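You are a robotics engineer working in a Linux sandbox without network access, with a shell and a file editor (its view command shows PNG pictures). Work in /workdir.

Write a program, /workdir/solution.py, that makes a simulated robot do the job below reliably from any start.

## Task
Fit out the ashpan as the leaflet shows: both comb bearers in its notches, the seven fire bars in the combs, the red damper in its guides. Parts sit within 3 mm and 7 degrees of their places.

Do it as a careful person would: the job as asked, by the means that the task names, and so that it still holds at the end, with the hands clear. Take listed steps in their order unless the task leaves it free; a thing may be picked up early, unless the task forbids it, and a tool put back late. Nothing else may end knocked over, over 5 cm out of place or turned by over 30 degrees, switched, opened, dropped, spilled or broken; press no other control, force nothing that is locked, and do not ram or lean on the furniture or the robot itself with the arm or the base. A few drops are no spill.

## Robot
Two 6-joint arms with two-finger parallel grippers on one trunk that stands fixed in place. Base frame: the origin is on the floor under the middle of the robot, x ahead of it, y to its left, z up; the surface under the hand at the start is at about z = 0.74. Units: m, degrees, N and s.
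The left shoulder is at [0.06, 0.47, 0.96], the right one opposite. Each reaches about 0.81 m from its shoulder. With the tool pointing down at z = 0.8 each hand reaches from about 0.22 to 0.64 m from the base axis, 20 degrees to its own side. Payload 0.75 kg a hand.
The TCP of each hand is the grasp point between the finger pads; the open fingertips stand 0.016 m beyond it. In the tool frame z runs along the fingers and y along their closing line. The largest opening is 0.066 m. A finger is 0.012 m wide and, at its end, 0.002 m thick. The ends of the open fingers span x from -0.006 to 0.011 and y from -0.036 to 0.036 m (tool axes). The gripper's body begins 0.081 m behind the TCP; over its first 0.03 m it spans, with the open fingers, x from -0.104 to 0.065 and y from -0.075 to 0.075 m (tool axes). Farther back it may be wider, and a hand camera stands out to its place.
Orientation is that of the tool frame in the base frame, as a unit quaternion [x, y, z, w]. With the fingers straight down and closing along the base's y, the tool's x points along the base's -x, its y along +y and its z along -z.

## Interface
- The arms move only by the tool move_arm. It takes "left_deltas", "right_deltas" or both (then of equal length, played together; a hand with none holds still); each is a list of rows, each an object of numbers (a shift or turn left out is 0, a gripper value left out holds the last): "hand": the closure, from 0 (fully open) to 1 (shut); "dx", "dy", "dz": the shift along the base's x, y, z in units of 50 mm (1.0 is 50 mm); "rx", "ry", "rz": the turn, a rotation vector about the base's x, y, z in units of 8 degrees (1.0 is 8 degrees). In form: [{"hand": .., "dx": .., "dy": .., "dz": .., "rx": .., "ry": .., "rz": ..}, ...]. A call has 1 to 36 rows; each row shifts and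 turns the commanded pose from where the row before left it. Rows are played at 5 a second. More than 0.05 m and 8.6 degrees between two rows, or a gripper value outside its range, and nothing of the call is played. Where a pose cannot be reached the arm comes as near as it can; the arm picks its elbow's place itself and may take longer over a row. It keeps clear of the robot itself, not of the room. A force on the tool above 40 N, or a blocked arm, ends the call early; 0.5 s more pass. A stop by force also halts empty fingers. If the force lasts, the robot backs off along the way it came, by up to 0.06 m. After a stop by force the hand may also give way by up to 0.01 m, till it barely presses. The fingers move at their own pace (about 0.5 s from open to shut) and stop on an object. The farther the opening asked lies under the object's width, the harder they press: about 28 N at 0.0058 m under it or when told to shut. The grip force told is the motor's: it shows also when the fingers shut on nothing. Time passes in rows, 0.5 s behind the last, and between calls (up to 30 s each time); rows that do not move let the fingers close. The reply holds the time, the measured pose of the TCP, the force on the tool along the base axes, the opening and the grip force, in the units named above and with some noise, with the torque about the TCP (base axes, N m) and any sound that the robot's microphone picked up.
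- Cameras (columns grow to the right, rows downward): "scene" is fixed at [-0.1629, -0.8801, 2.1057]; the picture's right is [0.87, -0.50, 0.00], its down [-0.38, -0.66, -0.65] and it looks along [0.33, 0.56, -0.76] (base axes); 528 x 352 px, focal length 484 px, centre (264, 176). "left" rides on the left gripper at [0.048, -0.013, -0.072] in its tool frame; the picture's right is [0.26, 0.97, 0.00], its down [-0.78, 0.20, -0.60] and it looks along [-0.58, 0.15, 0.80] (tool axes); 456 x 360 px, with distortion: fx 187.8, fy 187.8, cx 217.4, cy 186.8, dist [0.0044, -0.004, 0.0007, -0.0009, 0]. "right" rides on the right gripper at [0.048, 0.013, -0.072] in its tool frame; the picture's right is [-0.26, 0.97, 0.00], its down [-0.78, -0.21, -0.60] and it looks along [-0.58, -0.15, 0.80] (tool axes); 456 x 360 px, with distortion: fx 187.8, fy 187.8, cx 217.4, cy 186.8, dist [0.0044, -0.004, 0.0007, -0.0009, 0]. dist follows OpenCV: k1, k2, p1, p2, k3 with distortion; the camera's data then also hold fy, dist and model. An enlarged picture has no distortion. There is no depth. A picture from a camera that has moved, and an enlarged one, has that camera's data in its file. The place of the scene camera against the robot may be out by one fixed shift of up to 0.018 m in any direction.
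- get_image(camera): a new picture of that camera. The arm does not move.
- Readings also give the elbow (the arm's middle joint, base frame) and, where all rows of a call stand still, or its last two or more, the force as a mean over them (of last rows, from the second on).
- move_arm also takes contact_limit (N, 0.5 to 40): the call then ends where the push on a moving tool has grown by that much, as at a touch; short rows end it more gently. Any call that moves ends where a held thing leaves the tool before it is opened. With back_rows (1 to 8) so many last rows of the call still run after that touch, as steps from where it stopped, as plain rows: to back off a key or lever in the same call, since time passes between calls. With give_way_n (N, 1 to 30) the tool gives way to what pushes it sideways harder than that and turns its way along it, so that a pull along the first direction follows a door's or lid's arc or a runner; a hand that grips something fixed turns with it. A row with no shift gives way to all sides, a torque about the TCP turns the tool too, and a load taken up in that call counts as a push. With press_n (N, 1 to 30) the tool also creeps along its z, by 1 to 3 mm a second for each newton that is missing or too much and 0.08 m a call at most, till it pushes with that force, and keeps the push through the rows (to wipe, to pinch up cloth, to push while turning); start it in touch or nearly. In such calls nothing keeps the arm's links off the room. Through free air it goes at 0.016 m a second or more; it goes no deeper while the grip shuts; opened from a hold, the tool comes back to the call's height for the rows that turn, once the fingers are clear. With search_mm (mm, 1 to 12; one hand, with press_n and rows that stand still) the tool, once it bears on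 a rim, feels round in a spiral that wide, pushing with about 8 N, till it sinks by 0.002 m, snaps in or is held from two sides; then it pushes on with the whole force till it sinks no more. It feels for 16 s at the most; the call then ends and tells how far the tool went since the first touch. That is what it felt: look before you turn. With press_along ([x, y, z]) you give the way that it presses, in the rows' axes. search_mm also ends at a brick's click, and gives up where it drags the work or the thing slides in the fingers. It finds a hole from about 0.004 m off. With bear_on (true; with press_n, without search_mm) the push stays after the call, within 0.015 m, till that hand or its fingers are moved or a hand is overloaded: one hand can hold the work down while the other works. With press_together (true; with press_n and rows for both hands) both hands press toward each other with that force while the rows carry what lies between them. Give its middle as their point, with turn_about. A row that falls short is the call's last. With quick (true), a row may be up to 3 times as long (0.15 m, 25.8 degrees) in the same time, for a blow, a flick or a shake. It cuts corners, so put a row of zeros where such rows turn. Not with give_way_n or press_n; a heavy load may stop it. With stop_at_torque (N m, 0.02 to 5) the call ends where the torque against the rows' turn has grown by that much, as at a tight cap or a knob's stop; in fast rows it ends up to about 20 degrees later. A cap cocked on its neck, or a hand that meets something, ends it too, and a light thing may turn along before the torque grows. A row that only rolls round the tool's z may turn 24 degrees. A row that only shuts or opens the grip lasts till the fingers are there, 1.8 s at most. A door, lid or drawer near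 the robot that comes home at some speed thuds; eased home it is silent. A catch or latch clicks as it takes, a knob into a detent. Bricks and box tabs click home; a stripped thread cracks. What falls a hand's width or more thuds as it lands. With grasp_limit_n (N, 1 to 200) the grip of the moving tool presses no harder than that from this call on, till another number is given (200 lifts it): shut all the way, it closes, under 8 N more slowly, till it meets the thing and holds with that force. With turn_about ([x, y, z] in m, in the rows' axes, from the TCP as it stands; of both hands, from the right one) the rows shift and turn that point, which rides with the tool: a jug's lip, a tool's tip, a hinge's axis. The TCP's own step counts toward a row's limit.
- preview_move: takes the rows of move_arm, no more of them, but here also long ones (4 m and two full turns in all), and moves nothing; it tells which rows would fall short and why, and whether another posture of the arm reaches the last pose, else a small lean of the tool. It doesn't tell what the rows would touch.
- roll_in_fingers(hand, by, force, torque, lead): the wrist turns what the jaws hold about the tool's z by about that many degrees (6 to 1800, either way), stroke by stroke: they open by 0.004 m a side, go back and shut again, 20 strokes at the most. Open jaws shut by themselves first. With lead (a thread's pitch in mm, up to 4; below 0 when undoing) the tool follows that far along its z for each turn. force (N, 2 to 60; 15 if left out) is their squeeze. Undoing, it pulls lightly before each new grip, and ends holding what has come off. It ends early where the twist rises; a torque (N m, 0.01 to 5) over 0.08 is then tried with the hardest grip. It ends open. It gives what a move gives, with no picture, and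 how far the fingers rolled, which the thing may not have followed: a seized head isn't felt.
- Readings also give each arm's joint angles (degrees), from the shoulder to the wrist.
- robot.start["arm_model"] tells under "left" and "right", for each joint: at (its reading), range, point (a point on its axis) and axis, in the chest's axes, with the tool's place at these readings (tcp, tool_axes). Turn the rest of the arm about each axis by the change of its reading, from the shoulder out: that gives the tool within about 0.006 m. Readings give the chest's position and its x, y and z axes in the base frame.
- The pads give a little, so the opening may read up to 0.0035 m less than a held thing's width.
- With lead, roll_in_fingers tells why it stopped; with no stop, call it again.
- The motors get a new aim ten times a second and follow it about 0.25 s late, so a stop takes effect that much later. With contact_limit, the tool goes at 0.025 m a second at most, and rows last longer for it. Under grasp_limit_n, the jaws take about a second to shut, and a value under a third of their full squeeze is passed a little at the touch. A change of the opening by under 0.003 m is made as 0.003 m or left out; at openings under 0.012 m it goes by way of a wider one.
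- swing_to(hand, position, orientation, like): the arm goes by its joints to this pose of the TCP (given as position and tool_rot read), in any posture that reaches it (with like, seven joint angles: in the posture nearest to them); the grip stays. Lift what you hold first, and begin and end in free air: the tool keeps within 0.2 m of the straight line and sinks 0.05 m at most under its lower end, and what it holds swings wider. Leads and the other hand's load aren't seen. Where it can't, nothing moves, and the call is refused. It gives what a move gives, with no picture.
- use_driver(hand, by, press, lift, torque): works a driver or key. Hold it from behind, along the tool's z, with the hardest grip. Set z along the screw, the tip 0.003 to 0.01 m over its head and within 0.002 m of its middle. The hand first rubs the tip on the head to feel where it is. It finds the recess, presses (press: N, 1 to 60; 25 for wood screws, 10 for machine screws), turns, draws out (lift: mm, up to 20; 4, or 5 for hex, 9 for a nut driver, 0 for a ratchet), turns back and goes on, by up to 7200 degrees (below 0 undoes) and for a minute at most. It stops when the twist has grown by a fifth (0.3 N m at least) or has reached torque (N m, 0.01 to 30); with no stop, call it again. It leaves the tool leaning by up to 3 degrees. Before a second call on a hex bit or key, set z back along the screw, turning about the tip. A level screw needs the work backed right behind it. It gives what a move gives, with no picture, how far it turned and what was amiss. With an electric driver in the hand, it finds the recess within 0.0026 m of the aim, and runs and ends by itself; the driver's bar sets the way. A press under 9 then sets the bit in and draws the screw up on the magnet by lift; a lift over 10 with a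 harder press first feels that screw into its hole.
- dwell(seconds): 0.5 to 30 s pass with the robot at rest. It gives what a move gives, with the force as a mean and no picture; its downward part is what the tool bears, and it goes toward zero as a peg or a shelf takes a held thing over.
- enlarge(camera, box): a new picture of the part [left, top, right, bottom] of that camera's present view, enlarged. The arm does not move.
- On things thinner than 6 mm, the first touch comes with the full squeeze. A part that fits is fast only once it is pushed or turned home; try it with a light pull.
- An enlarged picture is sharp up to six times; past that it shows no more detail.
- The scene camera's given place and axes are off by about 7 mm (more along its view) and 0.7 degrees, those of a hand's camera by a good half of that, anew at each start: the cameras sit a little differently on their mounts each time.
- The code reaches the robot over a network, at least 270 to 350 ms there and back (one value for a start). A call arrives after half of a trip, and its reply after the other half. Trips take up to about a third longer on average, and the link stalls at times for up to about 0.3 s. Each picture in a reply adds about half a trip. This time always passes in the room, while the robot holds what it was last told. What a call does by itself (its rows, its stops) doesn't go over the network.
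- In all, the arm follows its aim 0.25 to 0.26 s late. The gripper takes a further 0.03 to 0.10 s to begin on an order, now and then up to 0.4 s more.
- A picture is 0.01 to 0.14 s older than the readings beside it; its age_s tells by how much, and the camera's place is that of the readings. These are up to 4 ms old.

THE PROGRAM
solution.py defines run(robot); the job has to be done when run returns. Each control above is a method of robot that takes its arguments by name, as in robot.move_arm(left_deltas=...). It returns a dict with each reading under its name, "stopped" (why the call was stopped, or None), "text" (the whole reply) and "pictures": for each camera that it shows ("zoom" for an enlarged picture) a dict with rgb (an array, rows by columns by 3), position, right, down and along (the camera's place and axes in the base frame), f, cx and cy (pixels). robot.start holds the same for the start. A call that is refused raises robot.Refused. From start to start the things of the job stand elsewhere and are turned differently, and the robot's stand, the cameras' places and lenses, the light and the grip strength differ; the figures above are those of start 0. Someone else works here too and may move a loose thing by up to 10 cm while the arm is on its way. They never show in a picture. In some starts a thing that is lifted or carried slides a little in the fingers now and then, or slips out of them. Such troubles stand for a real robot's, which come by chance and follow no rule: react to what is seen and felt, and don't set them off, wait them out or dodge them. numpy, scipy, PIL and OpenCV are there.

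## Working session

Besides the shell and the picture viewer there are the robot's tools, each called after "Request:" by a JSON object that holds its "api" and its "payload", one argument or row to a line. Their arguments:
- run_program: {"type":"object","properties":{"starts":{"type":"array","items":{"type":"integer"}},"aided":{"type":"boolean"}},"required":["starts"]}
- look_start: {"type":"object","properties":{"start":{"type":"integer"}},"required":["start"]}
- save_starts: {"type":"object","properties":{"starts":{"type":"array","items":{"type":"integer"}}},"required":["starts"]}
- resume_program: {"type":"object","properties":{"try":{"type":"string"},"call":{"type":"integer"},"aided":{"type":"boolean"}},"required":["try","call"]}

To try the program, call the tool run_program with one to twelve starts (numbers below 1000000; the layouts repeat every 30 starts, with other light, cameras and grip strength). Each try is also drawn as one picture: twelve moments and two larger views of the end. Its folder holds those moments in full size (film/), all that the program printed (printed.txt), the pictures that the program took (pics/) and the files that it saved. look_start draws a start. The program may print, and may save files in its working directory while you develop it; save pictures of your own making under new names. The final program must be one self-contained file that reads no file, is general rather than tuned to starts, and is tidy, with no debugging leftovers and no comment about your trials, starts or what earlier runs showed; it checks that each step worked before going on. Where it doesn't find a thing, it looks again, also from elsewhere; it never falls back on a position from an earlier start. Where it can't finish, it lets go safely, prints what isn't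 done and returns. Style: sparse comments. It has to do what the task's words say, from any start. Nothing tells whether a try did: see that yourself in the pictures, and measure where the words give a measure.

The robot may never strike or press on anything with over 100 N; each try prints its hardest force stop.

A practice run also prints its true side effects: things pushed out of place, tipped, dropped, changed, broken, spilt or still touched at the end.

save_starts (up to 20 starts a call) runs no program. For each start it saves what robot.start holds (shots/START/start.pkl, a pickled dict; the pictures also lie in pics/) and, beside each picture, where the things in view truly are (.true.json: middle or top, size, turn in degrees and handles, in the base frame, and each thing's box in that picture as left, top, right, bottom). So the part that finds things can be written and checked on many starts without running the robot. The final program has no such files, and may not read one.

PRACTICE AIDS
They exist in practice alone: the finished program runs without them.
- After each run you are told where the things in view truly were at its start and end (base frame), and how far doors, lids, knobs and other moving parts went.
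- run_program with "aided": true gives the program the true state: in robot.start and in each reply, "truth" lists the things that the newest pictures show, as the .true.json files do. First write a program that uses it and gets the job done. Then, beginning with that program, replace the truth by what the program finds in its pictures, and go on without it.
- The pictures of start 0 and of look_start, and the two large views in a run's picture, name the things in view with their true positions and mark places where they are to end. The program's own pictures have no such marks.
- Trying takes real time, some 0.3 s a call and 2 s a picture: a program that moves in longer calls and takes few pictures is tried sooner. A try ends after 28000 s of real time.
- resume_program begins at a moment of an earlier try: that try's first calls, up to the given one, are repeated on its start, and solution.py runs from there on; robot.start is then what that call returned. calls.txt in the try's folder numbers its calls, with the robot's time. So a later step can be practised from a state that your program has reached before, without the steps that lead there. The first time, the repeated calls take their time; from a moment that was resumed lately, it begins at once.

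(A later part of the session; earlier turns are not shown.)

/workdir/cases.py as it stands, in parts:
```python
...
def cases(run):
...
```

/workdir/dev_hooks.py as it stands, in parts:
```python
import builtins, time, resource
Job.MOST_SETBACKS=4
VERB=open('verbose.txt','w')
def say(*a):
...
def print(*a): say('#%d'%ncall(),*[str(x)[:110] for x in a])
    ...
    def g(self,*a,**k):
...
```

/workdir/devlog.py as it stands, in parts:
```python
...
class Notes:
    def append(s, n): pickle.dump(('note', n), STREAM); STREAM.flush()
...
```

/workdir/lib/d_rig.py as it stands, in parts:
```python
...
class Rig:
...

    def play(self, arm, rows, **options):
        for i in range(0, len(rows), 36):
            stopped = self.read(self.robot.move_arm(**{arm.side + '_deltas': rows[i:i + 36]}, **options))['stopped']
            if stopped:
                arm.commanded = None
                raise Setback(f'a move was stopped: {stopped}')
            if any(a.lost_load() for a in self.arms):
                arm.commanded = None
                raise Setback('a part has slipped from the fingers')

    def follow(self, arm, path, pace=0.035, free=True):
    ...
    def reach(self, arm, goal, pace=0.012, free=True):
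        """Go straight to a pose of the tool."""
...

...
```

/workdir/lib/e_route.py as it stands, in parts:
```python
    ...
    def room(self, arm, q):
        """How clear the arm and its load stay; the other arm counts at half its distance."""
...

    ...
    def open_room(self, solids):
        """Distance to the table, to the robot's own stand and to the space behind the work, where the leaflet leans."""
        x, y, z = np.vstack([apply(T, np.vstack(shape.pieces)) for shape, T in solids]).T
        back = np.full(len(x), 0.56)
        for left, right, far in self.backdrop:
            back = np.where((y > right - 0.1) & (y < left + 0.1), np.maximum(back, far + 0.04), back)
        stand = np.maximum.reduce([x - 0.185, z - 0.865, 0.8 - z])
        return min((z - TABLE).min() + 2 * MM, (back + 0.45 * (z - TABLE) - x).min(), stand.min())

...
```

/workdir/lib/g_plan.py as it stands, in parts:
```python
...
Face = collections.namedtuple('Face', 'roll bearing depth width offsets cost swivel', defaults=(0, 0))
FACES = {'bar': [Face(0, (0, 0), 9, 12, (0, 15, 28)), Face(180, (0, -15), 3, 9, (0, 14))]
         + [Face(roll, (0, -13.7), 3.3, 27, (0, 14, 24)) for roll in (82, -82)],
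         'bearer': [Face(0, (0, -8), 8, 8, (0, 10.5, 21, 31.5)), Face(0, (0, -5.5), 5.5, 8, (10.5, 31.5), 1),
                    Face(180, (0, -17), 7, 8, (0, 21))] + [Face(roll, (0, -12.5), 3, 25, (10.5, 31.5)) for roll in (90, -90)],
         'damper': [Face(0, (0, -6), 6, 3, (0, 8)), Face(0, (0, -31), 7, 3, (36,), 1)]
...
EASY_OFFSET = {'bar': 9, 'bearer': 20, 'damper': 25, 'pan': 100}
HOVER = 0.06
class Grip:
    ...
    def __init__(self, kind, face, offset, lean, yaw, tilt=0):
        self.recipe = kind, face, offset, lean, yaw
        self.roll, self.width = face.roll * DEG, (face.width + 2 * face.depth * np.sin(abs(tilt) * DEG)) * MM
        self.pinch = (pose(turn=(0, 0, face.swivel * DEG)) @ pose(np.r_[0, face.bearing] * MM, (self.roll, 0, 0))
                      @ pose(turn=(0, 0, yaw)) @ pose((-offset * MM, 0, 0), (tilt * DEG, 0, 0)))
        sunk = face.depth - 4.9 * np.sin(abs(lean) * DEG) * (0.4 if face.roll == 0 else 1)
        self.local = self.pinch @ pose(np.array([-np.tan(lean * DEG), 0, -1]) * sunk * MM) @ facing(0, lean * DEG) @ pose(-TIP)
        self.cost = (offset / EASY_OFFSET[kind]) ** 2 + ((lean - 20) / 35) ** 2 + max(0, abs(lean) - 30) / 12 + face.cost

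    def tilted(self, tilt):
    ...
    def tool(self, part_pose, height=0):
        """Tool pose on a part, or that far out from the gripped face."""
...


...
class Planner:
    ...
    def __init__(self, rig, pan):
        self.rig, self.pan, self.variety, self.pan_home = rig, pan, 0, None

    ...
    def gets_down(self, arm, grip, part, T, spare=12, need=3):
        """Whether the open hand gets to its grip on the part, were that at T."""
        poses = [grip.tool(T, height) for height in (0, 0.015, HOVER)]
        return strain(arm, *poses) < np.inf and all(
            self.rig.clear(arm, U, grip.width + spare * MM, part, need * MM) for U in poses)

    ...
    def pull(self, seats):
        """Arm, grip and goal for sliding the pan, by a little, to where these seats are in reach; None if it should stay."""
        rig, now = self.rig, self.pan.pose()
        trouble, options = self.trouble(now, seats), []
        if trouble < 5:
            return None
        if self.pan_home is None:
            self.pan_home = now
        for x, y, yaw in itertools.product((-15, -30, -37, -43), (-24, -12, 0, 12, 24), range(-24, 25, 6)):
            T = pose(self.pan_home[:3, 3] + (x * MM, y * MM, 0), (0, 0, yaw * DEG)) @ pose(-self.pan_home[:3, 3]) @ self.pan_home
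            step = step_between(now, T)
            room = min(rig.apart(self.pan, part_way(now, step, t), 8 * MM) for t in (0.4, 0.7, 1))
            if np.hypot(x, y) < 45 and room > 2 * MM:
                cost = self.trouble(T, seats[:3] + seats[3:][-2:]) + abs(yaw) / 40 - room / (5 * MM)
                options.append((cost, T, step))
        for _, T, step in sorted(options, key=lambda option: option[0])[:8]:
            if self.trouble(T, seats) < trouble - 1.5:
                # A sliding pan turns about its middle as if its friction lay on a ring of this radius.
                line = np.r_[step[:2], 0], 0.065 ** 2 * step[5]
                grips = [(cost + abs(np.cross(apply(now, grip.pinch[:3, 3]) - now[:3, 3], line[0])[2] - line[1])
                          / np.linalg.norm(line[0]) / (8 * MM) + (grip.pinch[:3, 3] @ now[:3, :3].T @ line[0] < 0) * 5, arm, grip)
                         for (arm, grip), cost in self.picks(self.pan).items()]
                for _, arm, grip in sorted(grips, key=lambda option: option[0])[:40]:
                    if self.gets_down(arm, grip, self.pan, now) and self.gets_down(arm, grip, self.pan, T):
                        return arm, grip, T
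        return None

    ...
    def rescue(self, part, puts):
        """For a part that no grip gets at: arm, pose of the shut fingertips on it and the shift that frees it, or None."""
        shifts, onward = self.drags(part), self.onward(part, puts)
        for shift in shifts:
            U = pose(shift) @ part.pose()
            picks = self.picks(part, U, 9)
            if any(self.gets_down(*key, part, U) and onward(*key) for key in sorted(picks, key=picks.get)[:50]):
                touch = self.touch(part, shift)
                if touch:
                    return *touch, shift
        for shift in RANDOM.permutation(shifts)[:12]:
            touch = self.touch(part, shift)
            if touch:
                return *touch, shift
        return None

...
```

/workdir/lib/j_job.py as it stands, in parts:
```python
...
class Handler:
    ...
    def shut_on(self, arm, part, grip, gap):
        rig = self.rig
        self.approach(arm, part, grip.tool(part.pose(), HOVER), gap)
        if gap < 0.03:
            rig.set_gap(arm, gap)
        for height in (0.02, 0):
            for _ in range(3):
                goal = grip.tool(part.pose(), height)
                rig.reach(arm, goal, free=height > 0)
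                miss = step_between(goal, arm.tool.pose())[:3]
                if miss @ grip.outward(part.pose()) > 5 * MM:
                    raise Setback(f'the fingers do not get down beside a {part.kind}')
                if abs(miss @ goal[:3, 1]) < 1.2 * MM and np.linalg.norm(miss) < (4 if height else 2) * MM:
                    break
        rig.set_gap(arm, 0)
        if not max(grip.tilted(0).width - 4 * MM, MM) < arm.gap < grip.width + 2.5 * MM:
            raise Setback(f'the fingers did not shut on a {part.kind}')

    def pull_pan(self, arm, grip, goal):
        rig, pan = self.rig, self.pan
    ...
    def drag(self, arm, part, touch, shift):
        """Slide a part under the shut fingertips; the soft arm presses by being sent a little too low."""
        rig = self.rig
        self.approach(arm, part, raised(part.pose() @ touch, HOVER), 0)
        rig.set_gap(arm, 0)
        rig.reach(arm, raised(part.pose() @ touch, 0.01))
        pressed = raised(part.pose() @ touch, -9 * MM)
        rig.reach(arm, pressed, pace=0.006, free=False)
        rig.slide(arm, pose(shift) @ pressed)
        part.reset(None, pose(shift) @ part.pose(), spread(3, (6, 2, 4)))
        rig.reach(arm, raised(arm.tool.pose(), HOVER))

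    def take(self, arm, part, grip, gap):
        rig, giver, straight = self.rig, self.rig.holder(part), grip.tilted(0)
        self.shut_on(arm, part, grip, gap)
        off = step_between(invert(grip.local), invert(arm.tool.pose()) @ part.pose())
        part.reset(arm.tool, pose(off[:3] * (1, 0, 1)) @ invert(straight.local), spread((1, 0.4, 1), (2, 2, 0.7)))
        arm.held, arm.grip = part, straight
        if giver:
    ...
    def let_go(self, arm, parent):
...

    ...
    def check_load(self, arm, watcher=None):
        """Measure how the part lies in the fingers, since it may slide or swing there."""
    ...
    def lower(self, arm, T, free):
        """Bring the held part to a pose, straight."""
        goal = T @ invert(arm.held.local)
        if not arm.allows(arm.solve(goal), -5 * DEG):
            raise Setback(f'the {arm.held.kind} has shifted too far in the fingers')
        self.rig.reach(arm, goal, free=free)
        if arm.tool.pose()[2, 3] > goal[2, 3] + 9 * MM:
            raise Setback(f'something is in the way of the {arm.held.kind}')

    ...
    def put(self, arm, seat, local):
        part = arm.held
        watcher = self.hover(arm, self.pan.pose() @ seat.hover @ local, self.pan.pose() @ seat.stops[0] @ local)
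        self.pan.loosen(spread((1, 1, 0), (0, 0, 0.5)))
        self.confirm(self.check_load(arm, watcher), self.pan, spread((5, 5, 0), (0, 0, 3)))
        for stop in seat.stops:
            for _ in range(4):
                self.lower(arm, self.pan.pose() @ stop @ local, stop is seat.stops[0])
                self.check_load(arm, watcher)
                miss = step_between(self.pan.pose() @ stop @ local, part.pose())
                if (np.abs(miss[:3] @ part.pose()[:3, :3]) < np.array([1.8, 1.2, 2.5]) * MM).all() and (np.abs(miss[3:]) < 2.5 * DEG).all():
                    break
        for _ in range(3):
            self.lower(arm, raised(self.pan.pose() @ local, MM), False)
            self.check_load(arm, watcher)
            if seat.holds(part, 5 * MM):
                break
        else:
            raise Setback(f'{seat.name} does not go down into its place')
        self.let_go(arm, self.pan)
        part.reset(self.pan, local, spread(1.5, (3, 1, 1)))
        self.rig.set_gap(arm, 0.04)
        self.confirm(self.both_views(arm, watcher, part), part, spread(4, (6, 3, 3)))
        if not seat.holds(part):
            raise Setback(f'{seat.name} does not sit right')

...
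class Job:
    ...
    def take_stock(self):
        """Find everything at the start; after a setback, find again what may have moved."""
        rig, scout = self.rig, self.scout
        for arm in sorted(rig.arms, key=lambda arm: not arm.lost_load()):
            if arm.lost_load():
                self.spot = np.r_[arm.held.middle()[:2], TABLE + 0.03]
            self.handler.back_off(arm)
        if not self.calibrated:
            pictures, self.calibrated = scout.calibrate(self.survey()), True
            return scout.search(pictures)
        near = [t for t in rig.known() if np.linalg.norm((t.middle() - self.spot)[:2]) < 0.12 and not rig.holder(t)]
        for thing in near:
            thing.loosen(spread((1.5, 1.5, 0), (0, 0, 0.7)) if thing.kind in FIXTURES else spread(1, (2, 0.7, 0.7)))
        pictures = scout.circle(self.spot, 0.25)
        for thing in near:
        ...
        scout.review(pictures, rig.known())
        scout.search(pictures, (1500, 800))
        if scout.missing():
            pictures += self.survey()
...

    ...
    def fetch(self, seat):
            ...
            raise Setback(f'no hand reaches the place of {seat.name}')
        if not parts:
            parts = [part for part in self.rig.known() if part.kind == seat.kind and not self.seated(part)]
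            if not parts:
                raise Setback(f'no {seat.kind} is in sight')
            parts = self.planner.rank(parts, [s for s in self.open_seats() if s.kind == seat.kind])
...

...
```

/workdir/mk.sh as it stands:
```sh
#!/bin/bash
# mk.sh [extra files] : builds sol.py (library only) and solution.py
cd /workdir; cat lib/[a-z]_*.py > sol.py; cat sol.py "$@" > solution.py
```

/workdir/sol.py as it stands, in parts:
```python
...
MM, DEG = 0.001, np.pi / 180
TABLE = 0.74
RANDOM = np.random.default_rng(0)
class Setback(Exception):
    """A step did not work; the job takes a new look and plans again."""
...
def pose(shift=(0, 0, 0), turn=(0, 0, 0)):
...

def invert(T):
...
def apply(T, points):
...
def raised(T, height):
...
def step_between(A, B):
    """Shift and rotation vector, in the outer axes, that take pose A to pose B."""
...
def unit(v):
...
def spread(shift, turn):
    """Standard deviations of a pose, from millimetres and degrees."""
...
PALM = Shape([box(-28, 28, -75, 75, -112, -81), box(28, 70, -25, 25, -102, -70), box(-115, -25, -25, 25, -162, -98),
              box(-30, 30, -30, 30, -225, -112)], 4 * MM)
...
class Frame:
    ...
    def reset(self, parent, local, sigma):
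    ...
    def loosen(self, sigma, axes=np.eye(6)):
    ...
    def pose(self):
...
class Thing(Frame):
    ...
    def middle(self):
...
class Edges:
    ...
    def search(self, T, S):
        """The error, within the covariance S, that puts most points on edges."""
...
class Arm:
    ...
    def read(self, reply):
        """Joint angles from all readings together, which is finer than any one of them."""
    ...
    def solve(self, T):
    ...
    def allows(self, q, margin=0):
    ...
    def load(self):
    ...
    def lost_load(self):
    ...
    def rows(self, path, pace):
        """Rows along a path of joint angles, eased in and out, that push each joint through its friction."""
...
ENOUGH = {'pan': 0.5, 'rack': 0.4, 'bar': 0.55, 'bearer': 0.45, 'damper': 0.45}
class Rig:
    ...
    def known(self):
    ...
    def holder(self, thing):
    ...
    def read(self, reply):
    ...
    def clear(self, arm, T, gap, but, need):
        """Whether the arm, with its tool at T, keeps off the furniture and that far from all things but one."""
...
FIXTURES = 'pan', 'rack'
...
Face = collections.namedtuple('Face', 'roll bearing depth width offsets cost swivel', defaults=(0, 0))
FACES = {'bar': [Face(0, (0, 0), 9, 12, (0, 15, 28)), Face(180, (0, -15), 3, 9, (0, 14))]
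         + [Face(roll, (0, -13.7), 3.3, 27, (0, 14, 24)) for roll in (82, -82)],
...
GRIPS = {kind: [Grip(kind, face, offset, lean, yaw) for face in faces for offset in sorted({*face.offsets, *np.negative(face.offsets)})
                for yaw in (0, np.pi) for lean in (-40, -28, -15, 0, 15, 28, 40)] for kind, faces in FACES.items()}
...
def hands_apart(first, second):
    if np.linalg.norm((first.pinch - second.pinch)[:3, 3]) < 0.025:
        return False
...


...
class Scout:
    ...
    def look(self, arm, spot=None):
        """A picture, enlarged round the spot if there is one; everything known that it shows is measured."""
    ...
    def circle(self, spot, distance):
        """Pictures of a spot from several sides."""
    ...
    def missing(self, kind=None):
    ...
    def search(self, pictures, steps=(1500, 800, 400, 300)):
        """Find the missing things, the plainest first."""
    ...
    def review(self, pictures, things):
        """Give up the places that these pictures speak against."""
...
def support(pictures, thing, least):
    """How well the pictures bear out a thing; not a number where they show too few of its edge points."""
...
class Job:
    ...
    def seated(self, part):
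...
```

```bash
cd /workdir && cat > t_re.py <<'P'
"""finder benchmark on recorded recoveries: t_re.py [seeds] [filter]"""
import sol as S, sys, pickle, time, os, re, state
from sol import *
from cases import cases
np.set_printoptions(precision=0,suppress=True,linewidth=200)
def rpy(T): return Rotation.from_matrix(T[:3,:3]).as_euler('xyz',degrees=True).round()
LOGS={}
def prepare(run,first,last):
    if run not in LOGS: LOGS.clear(); LOGS[run]=pickle.load(open(f'runs/{run}/log.pkl','rb'))[0]
    log=LOGS[run]; job=state.load(run,first,S); rig,scout=job.rig,job.scout; cur=[0]
    def image(**k):
        r=log[cur[0]][2]; return {'pictures':{c:{**p,'rgb':cv2.imdecode(np.frombuffer(p['rgb'],np.uint8),1)} for c,p in r['pictures'].items()}}
    rig.robot.get_image=rig.robot.enlarge=image; pics=[]
    for i in range(first,last+1):
        cur[0]=i; name,k,r=log[i]
        if name in('move_arm','swing_to') and isinstance(r,dict):
            q=[a.joints.q for a in rig.arms]; rig.read(r)
            for a,q0 in zip(rig.arms,q): a.joints.loosen(np.full(6,0.04*DEG*np.sqrt(np.abs(a.joints.q-q0).max())))
        if name in('get_image','enlarge'): pics.append(scout.look(rig.arms[k['camera']=='right'],None if name=='get_image' else np.array([.4,0,.75])))
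    near=[t for t in rig.known() if np.linalg.norm((t.middle()-job.spot)[:2])<0.12 and not rig.holder(t)]
    for t in near: t.known=t.kind in FIXTURES or job.seated(t) or support(pics,t,200)>ENOUGH[t.kind]+0.25
    scout.review(pics,rig.known())
    return job,pics
CASES=[(f'022_start{r}',a,b) for r in (121,125,127,132) for a,b,_ in cases(f'022_start{r}') if os.path.exists(f'st/022_start{r}_{a}.pkl') and a>70]
if __name__=='__main__':
  for run,a,b in CASES:
    if len(sys.argv)>2 and not re.search(sys.argv[2],f'{run}_{a}'): continue
    out=[]; t0=time.process_time()
    for seed in range(int(sys.argv[1])):
        S.RANDOM=np.random.default_rng(seed)
        job,pics=prepare(run,a,b); lost=job.scout.missing(); job.scout.search(pics,(1500,800))
        out.append(' '.join('%s%s%s%.2f'%(t.kind[:3],t.middle()/MM,rpy(t.pose()),support(pics,t,1)) if t.known else '--%s MISSING--'%t.kind for t in lost if not t.known or abs(abs(rpy(t.pose())[0]))>8))
    print(run[9:],a,len(pics),'%.0fs'%((time.process_time()-t0)/len(out)),' | '.join(out),flush=True)
P
(python t_re.py 3 "121|127" > /tmp/a.txt 2>&1 &  python t_re.py 3 "125|132" > /tmp/b.txt 2>&1; wait); cat /tmp/a.txt /tmp/b.txt | cut -c1-330
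```

```text
121 92 10 16s  |  | 
121 122 10 25s --rack MISSING-- bea[ 351. -196.  773.][90.  0. -4.]0.66 | --rack MISSING-- bea[ 351. -196.  773.][-90.  -0. 176.]0.66 | --rack MISSING-- bea[ 350. -196.  772.][-90.  -0. 176.]0.66
121 352 6 5s  |  | 
121 482 6 5s dam[ 334. -213.  760.][ 101.   -9. -168.]0.75 | dam[ 334. -214.  760.][-101.    9.   11.]0.72 | dam[ 334. -213.  760.][ 101.   -9. -168.]0.75
127 96 6 7s bea[ 391. -230.  776.][ 41.  -6. 172.]0.69 | bea[ 392. -230.  776.][ 41.  -6. 172.]0.69 | bea[ 391. -231.  778.][-39.   3. -10.]0.51
127 192 12 15s --bearer MISSING-- | --bearer MISSING-- | --bearer MISSING--
127 267 12 13s --bearer MISSING-- | --bearer MISSING-- | --bearer MISSING--
127 355 6 6s bea[ 345. -237.  772.][-90.  13.   1.]0.74 | bea[ 345. -237.  772.][  90.  -13. -179.]0.74 | bea[ 345. -237.  772.][-90.  13.   1.]0.74
127 429 6 4s  |  | 
127 485 6 4s bar[364. 391. 744.][-83.  -1.  33.]0.82 | bar[364. 391. 744.][-83.  -1.  33.]0.82 | bar[364. 391. 744.][-83.  -1.  33.]0.82
127 572 6 5s bar[409. 160. 769.][ -48.   -2. -175.]0.91 | bar[409. 160. 769.][ -48.   -2. -175.]0.90 | bar[409. 160. 769.][ -48.   -2. -175.]0.90
127 632 10 7s  |  | 
125 120 6 7s bea[ 345. -237.  773.][ 65.   0. 180.]0.68 | bea[ 345. -237.  773.][ 67.   0. 180.]0.67 | bea[ 345. -237.  773.][-65.  -0.  -0.]0.68
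125 142 6 6s  | bea[ 390. -234.  769.][  89.   11. -180.]0.73 | bea[ 390. -234.  769.][  89.   11. -180.]0.71
125 202 6 5s  |  | bar[345. 304. 756.][  19.   -5. -130.]0.74
125 226 6 6s  |  | 
125 250 10 10s bar[ 344. -141.  766.][-35.   0. 180.]0.89 | bar[ 344. -141.  766.][-35.   0. 180.]0.89 | bar[ 344. -141.  766.][-35.   0. 180.]0.89
125 475 6 5s  |  | 
132 93 6 14s bea[ 406. -205.  772.][  64.    0. -180.]0.73 | bea[ 406. -205.  772.][-64.  -0.   0.]0.72 | bea[ 406. -205.  772.][  62.    0. -180.]0.74
132 113 6 10s  |  | 
132 157 6 9s bea[ 407. -200.  772.][-89.   0.   3.]0.74 | bea[ 408. -200.  772.][  90.   -0. -177.]0.74 | bea[ 408. -200.  772.][-89.  -0.   3.]0.74
132 179 6 12s bea[ 409. -205.  772.][  58.    0. -180.]0.75 | bea[ 409. -205.  772.][  58.   -0. -180.]0.76 | bea[ 409. -205.  772.][-58.  -0.   0.]0.75
132 200 6 9s bea[ 467. -203.  773.][-63.   5. -10.]0.71 | bea[ 467. -202.  773.][ 62.  -5. 170.]0.74 | bea[ 467. -202.  773.][ 63.  -5. 170.]0.72
132 294 6 4s bar[401. 193. 767.][  38.   -0. -180.]0.82 | bar[401. 193. 767.][  38.   -0. -180.]0.82 | bar[401. 193. 767.][-38.   0.   0.]0.82
132 347 6 4s bar[444. 337. 744.][-89.  -1. -61.]0.64 | bar[445. 336. 744.][-82.   0. -61.]0.63 | bar[444. 335. 740.][-89.  -2. -61.]0.54
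132 396 6 5s bar[445. 337. 744.][-76.   0. -61.]0.71 bar[401. 192. 767.][-39.   0.   0.]0.75 bar[404. 225. 767.][  38.   -0. -180.]0.74 | bar[445. 336. 744.][-76.   0. -61.]0.71 bar[401. 192. 767.][-39.   0.   0.]0.74 bar[404. 225. 766.][  35.    0. -179.]0.83 | bar[445. 337. 745.][-75.   1. -61.]0.71 bar[401. 192. 767.][-39.   
132 417 6 4s bar[401. 192. 767.][-38.   0.   0.]0.81 bar[403. 224. 767.][  42.    0. -180.]0.78 | bar[401. 192. 767.][-38.   0.   0.]0.81 bar[403. 224. 767.][-42.  -0.   0.]0.77 | bar[401. 192. 767.][-38.   0.   0.]0.81 bar[403. 224. 767.][-42.  -0.   0.]0.77
132 521 6 3s bar[420. 402. 743.][ 81.  -0. 118.]0.67 | bar[420. 402. 743.][ 81.  -0. 118.]0.67 | bar[421. 402. 743.][ 81.  -0. 118.]0.67
132 577 8 1s  |  | 
132 597 8 1s  |  | 
```

```bash
cd /workdir && cp -r lib old023_lib && python - <<'P'
def sub(f,a,b,n=1):
    s=open('lib/'+f).read(); assert s.count(a)==n,(f,a,s.count(a)); open('lib/'+f,'w').write(s.replace(a,b))
sub('d_rig.py',"""            stopped = self.read(self.robot.move_arm(**{arm.side + '_deltas': rows[i:i + 36]}, **options))['stopped']
            if stopped:
                arm.commanded = None
                raise Setback(f'a move was stopped: {stopped}')
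            if any(a.lost_load() for a in self.arms):
                arm.commanded = None
                raise Setback('a part has slipped from the fingers')
""","""            reply = self.read(self.robot.move_arm(**{arm.side + '_deltas': rows[i:i + 36]}))
            trouble = (any(a.lost_load() for a in self.arms) and 'a part has slipped from the fingers' or reply['stopped']
                       or 'out of reach' in reply['text'] and f'the {arm.side} arm fell short')
            if trouble:
                arm.commanded = None
                raise Setback(trouble)
""")
sub('d_rig.py',"def play(self, arm, rows, **options):","def play(self, arm, rows):")
sub('e_route.py',"np.vstack([apply(T, np.vstack(shape.pieces)) for shape, T in solids]).T","np.vstack([apply(T, shape.cloud) for shape, T in solids]).T")
sub('j_job.py',"""        if not arm.allows(arm.solve(goal), -5 * DEG):
""","""        if not arm.allows(arm.solve(goal), -5 * DEG) or self.rig.open_room([(PALM, goal)]) < 0:
""")
sub('j_job.py',"part.reset(self.pan, local, spread(1.5, (3, 1, 1)))","part.reset(self.pan, local, spread((1.2, 0.7, 1), (3, 1, 1)))")
sub('g_plan.py',"Face(roll, (0, -13.7), 3.3, 27, (0, 14, 24))","Face(roll, (0, -13.7), 3.3, 27, (0, 7))")
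sub('g_plan.py',"Face(roll, (0, -12.5), 3, 25, (10.5, 31.5))","Face(roll, (0, -12.5), 3, 25, (10.5,))")
sub('g_plan.py',"""        self.cost = (offset / EASY_OFFSET[kind]) ** 2 + ((lean - 20) / 35) ** 2 + max(0, abs(lean) - 30) / 12 + face.cost
""","""        leaning = ((lean - 20) / 35) ** 2 + max(0, abs(lean) - 30) / 12 if face.roll == 0 else ((lean - 5) / 20) ** 2
        self.cost = (offset / EASY_OFFSET[kind]) ** 2 + leaning + face.cost
""")
sub('g_plan.py',"for height in (0, 0.015, HOVER)]","for height in (0, 0.012, 0.024, 0.036, HOVER)]")
sub('g_plan.py',"self.rig, self.pan, self.variety, self.pan_home = rig, pan, 0, None","self.rig, self.pan, self.pan_home = rig, pan, None\n        self.variety = self.caution = 0")
sub('g_plan.py',"self.rig.clear(arm, U, grip.width + spare * MM, part, need * MM) for U in poses)","self.rig.clear(arm, U, grip.width + spare * MM, part, (need + self.caution) * MM) for U in poses)")
sub('g_plan.py',"        if trouble < 5:\n","        if trouble < (5 if self.pan_home is None else 10):\n")
sub('g_plan.py',"""                touch = self.touch(part, shift)
                if touch:
                    return *touch, shift
        for shift in RANDOM""","""                # Fingertips slip a little on a bar's smooth side, so they go further where there is room.
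                longer = [s for s in shifts if unit(s) @ unit(shift) > 0.9999 and np.linalg.norm(s - shift) < 0.025]
                shift = max(longer, key=np.linalg.norm) if part.kind == 'bar' else shift
                touch = self.touch(part, shift)
                if touch:
                    return *touch, shift
        for shift in RANDOM""")
sub('j_job.py',"""        for height in (0.02, 0):
            for _ in range(3):""","""        tight = not rig.holder(part) and not rig.clear(arm, grip.tool(part.pose(), 0.02), gap, part, 6 * MM)
        for height in (0.04, 0.02, 0) if tight else (0.02, 0):
            for _ in range(3):""")
sub('j_job.py',"""> 5 * MM:
                    raise Setback(f'the fingers do not get""","""> 5 * MM:
                    self.planner.caution = min(self.planner.caution + 1.5, 4.5)
                    raise Setback(f'the fingers do not get""")
sub('j_job.py',"""            raise Setback(f'the fingers did not shut on a {part.kind}')
""","""            raise Setback(f'the fingers did not shut on a {part.kind}')
        self.planner.caution = 0
""")
sub('j_job.py',"""            rig.reach(arm, raised(arm.tool.pose(), HOVER))
        self.check_load(arm)
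""","""            rig.reach(arm, raised(arm.tool.pose(), HOVER))
        self.check_load(arm)
        if not giver and np.linalg.norm(step_between(arm.grip.local, straight.local)[3:]) > 30 * DEG:
            rig.reach(arm, raised(arm.tool.pose(), 2 * MM - HOVER), free=False)
            part.local = invert(straight.local)
            self.let_go(arm, None)
            raise Setback(f'a {part.kind} swung down in the fingers')
""")
sub('j_job.py',"scout.search(pictures, (1500, 800))","scout.search(pictures, (1500, 800, 800, 800))")
sub('j_job.py',"""            if not parts:
                raise Setback(f'no {seat.kind} is in sight')
""","""            if not parts:
                self.spot = next((t.middle() for t in self.scout.missing(seat.kind) if t.pose()[2, 3] > 0.5), self.spot)
                raise Setback(f'no {seat.kind} is in sight')
""")
P
./mk.sh dev_hooks.py devlog.py; grep -n "spot" lib/j_job.py; (python t_plan.py "range(0,30,2)" > /tmp/a.txt 2>&1 & python t_plan.py "range(1,30,2)" > /tmp/b.txt 2>&1; wait); sort -n /tmp/a.txt /tmp/b.txt | cut -c1-330
```

```text
225:        self.calibrated, self.spot, self.surveys = False, None, 0
243:                self.spot = np.r_[arm.held.middle()[:2], TABLE + 0.03]
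248:        near = [t for t in rig.known() if np.linalg.norm((t.middle() - self.spot)[:2]) < 0.12 and not rig.holder(t)]
251:        pictures = scout.circle(self.spot, 0.25)
274:                self.spot = next((t.middle() for t in self.scout.missing(seat.kind) if t.pose()[2, 3] > 0.5), self.spot)
278:            self.spot, plan = part.middle(), self.planner.pick(part, puts if part.kind == seat.kind else None)
282:            self.spot, plan = part.middle(), self.planner.rescue(part, puts if part.kind == seat.kind else None)
285:                self.spot = part.middle()
297:            self.spot = self.scout.pan.middle()
311:                    self.spot = self.scout.pan.middle()
0 12s r o0 l15 | r o-21 l28 | l o0 l15 | l o0 l15 | l o0 l15 | l o0 l15 | l o0 l15 | r o0 l15 | r o0 l15 | r o0 l15
1 14s r o0 l15 | r o-21 l28 | l o0 l15 | l o0 l15 | l o0 l15 | l o0 l15 | l o-15 l15 t-22 | r o0 l15 | r o0 l15 | r o0 l15
2 10s r o0 l15 | r o-10 l15 t11 -table(0.35 -0.16)-> l r0' o-10 l40 | l o0 l15 | l o0 l15 | l o0 l28 | l o0 l28 | l o0 l40 g7 | r o0 l15 | r o0 l15 | r o0 l15
3 21s r o-21 l28 -table(0.28 0.12)-> l o0 l15 | r o0 l15 | l o0 l28 t-11 | l o0 l28 | l o0 l15 | l o0 l15 | l o0 l15 | r o0 l28 | r o0 l15 | r r0' o-36 l28 => o-8 l40
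4 15s r o0 l15 | r o-10 l15 t-11 | l o0 l15 | l o0 l28 | l o0 l28 | l o0 l28 | l o0 l28 | r o0 l15 | r o0 l28 | r o0 l15
5 21s r o-21 l28 | r o0 l-28 | l o0 l15 | l o0 l15 | l o0 l15 | l o0 l15 | l o0 l15 | r o0 l15 | r o0 l15 | r o0 l15
6 16s r o0 l28 | r o-21 l28 | l o0 l15 | l o0 l15 | l o0 l15 | l o0 l15 | l o0 l15 | r o0 l15 | r o0 l15 | r o0 l28
7 21s r o-32 l15 | r o0 l15 | l o0 l28 | l o0 l15 | l o0 l15 | l o0 l15 | l o0 l15 | r o0 l15 | r o0 l15 | r o0 l28
8 21s PULL l o36 l15 sw0 [-43.   0.  -6.] 10s | r o-21 l28 | r o32 l-15 | l o0 l28 | l o0 l28 | l o0 l28 | l o0 l28 | l o0 l28 | r o0 l15 -table(0.28 -0.04)-> l o0 l28 | l o0 l-15 | r o-8 l40
9 17s r o-10 l15 t11 | r o-21 l28 | l o0 l15 | l o0 l15 | l o0 l15 | l o0 l15 | l o0 l15 | r o0 l15 | r o0 l15 | r o0 l28
10 23s r o0 l0 | r o-21 l28 -table(0.49 0.00)-> l o0 l28 | l o0 l15 | l o0 l15 | r o0 l15 | r o0 l15 | l o0 l15 | l o0 l15 | l o0 l15 | r o0 l15
11 12s r o-21 l28 | r o-10 l0 -table(0.31 -0.08)-> l o-10 l28 | l o0 l15 | l o0 l15 | l o0 l15 | l o0 l15 | l o0 l28 | r o0 l28 | r o0 l28 | r o0 l15
12 18s r o-21 l28 | r o0 l15 | l o0 l15 | l o0 l15 | l o0 l15 | l o0 l15 | l o0 l15 | r o0 l15 | r o0 l15 | r o0 l15
13 11s r o0 l28 | r o-21 l28 | r o0 l15 | r o0 l15 | l o0 l28 | l o0 l28 | l o0 l28 | l o0 l28 | l o0 l28 | r o0 l28
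14 19s r o0 l15 -table(0.28 0.00)-> l o0 l28 | r o-21 l15 t11 | r o0 l15 | r o0 l15 | l o0 l28 | l o0 l28 | l o0 l15 | l o0 l15 | l o0 l15 | r r0' o-36 l28 => o-8 l40
15 14s r o0 l-28 | r o-21 l28 | l o0 l0 | l o0 l0 | r o0 l-15 g7 -table(0.28 0.08)-> l o0 l0 | l o0 l15 | l o0 l15 | l o0 l15 | l o0 l-28 | r o8 l-28
16 17s r o10 l0 t-11 | r o32 l-28 | l o0 l15 | l o0 l15 | l o0 l15 | l o0 l15 | l o0 l15 | r o0 l15 | r o0 l15 | r o0 l15
17 13s r o-10 l15 t-11 | r o0 l0 g7 -table(0.31 -0.08)-> l o-10 l28 | l o0 l15 | l o0 l15 | l o0 l15 | l o0 l28 | l o0 l28 | r o0 l15 | r o0 l15 | r o0 l15
18 21s PULL l o-48 l28 sw90 [-43.  12.  18.] 9s | r o0 l28 | r o-32 l28 | r o0 l28 | l o0 l28 | l o0 l28 | l o0 l28 | l o0 l28 | r o0 l15 -table(0.31 -0.08)-> l o0 l28 | DRAG l at [ 20.     4.08 -13.43] by [-23.94   1.67   0.  ] 2s | l r-82 o7 l0 => o-28 l40 -table(0.31 0.16)-> l o0 l40 | r o0 l28
19 14s r o-21 l28 | r o21 l-40 | l o0 l15 | l o0 l15 | l o0 l15 | l o0 l15 | l o0 l15 | l o0 l28 | r o0 l28 | r o0 l28
20 17s r o0 l15 | r o-10 l15 t11 -table(0.28 -0.08)-> l o0 l15 | l o0 l0 | l o0 l15 | l o0 l15 | l o0 l15 | l o0 l15 | r o0 l15 | r o0 l15 | r o0 l15
21 14s r o0 l15 t22 | r o-21 l28 | l o0 l15 | l o0 l15 | l o0 l15 | l o0 l15 | l o0 l15 | r o0 l28 | r o0 l15 | r o0 l28
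22 15s r o0 l15 | r o-21 l28 | l o0 l15 | l o0 l15 | l o0 l15 | l o0 l15 | l o0 l15 g7 | r o0 l15 | r o0 l15 | r o0 l15
23 17s r o0 l15 | r o-21 l28 | l o0 l15 | l o0 l15 | l o0 l15 | l o0 l15 | l o0 l28 | r o0 l15 | r o0 l15 | r o0 l15
24 32s r o-10 l28 => r0' o32 l-40 | r o-21 l15 t22 | l o0 l15 | l o0 l15 | l o0 l15 | l o0 l15 | l o0 l15 | r o0 l28 | l o0 l15 | r r0' o-36 l28 => o-8 l40
25 30s r o-21 l28 | r o0 l15 | r o0 l15 | l o15 l28 | l o0 l28 | l o0 l15 | l o0 l15 | l o0 l15 | DRAG r at [-20.    -5.34 -13.25] by [-71.96   2.51   0.  ] 9s | r r82 o7 l0 => o28 l-40 | r o-8 l28
26 17s r o0 l15 | r o-21 l28 | l o0 l15 | l o0 l15 | l o0 l15 | l o0 l15 | l o0 l28 | r o0 l15 | r o0 l15 | r o0 l15
27 15s r o-21 l28 | r o0 l15 | r o0 l15 | r o0 l15 | l o0 l15 -table(0.28 0.04)-> r o0 l15 | l o0 l15 -table(0.28 0.00)-> r o0 l15 | l o0 l40 | l o0 l28 | l o0 l28 | r o-8 l40
28 15s r o-10 l15 t-11 | r o-21 l15 t11 | l o0 l15 | l o0 l15 | l o0 l15 | l o0 l15 t11 g7 | l o0 l28 | r o0 l0 | r o0 l15 | r o0 l15
29 17s r o0 l15 | r o-10 l15 t11 -table(0.28 0.00)-> l o0 l15 | l o0 l15 | l o0 l15 | l o0 l15 | l o0 l15 | l o0 l15 | r o0 l28 | r o0 l15 | r o0 l15
```

```bash
cd /workdir && python - <<'P'
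def sub(f,a,b,n=1):
    s=open('lib/'+f).read(); assert s.count(a)==n,(f,a,s.count(a)); open('lib/'+f,'w').write(s.replace(a,b))
sub('g_plan.py',"Face(0, (0, 0), 9, 12, (0, 15, 28))","Face(0, (0, 0), 9, 12, (0, 14, 22, 28))")
sub('g_plan.py',"(first.pinch - second.pinch)[:3, 3]) < 0.025","(first.pinch - second.pinch)[:3, 3]) < 0.02")
sub('j_job.py',"self.spot = np.r_[arm.held.middle()[:2], TABLE + 0.03]","self.spot = arm.held.middle()")
sub('j_job.py',"pictures = scout.circle(self.spot, 0.25)","pictures = scout.circle(np.r_[self.spot[:2], TABLE + 0.03], 0.25)")
P
./mk.sh dev_hooks.py devlog.py; python - <<'P'
from sol import *
for f in GRIPS['bar']:
    k,face,o,l,y=f.recipe
    if face.roll==82 and y==0 and o>=0 and l in (0,15,-15):
        print(o,l,sorted({(int(g.recipe[2]*(1 if g.recipe[4]==0 else -1)),g.recipe[3]) for g in GRIPS['bar'] if g.roll==0 and g.recipe[4]==0 and hands_apart(f,g)}))
P
python t_plan.py "[18,25]" | cut -c1-400
```

```text
0 -15 [(-28, 15), (-28, 28), (-28, 40)]
0 0 []
0 15 [(28, -40), (28, -28), (28, -15)]
7 -15 [(-28, 15), (-28, 28), (-28, 40), (-22, 15), (-22, 28), (-22, 40)]
7 0 [(-28, 28), (-28, 40)]
7 15 []
18 24s PULL l o-48 l28 sw90 [-43.  12.  18.] 10s | r o0 l28 | r o-32 l28 | r o0 l28 | l o0 l28 | l o0 l28 | l o0 l28 | l o0 l28 | r o0 l15 -table(0.31 -0.08)-> l o0 l28 | DRAG l at [ 20.     4.08 -13.43] by [-23.94   1.67   0.  ] 2s | l r-82 o7 l0 => o-28 l40 -table(0.31 0.16)-> l o0 l40 | r o0 l28
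25 38s r o-21 l28 | r o0 l15 | r o0 l15 | l o14 l28 | l o0 l28 | l o0 l15 | l o0 l15 | l o0 l15 | DRAG r at [-20.    -5.34 -13.25] by [-71.96   2.51   0.  ] 9s | r r82 o7 l0 => o28 l-40 | r o-8 l28
```

```bash
cd /workdir && python - <<'P'
def sub(f,a,b,n=1):
    s=open('lib/'+f).read(); assert s.count(a)==n,(f,a,s.count(a)); open('lib/'+f,'w').write(s.replace(a,b))
sub('g_plan.py',"Face(0, (0, 0), 9, 12, (0, 14, 22, 28))","Face(0, (0, 0), 9, 12, (0, 15, 28))")
sub('g_plan.py',"(first.pinch - second.pinch)[:3, 3]) < 0.02","(first.pinch - second.pinch)[:3, 3]) < 0.025")
sub('g_plan.py',"""        leaning = ((lean - 20) / 35) ** 2 + max(0, abs(lean) - 30) / 12 if face.roll == 0 else ((lean - 5) / 20) ** 2
        self.cost = (offset / EASY_OFFSET[kind]) ** 2 + leaning + face.cost
""","""        self.cost = (offset / EASY_OFFSET[kind]) ** 2 + ((lean - 20) / 35) ** 2 + max(0, abs(lean) - 30) / 12 + face.cost
""")
s=open('dev_hooks.py').read().replace('Job.MOST_SETBACKS=4\n','Job.MOST_SETBACKS=8\n'); open('dev_hooks.py','w').write(s)
P
./mk.sh dev_hooks.py devlog.py; python t_plan.py "[18,25]" | cut -c1-400
```

```text
18 22s PULL l o-48 l28 sw90 [-43.  12.  18.] 10s | r o0 l28 | r o-32 l28 | r o0 l28 | l o0 l28 | l o0 l28 | l o0 l28 | l o0 l28 | r o0 l15 -table(0.31 -0.08)-> l o0 l28 | DRAG l at [ 20.     4.08 -13.43] by [-23.94   1.67   0.  ] 2s | l r-82 o7 l0 => o-28 l40 -table(0.31 0.16)-> l o0 l40 | r o0 l28
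25 31s r o-21 l28 | r o0 l15 | r o0 l15 | l o15 l28 | l o0 l28 | l o0 l15 | l o0 l15 | l o0 l15 | DRAG r at [-20.    -5.34 -13.25] by [-71.96   2.51   0.  ] 8s | r r82 o7 l0 => o28 l-40 | r o-8 l28
```

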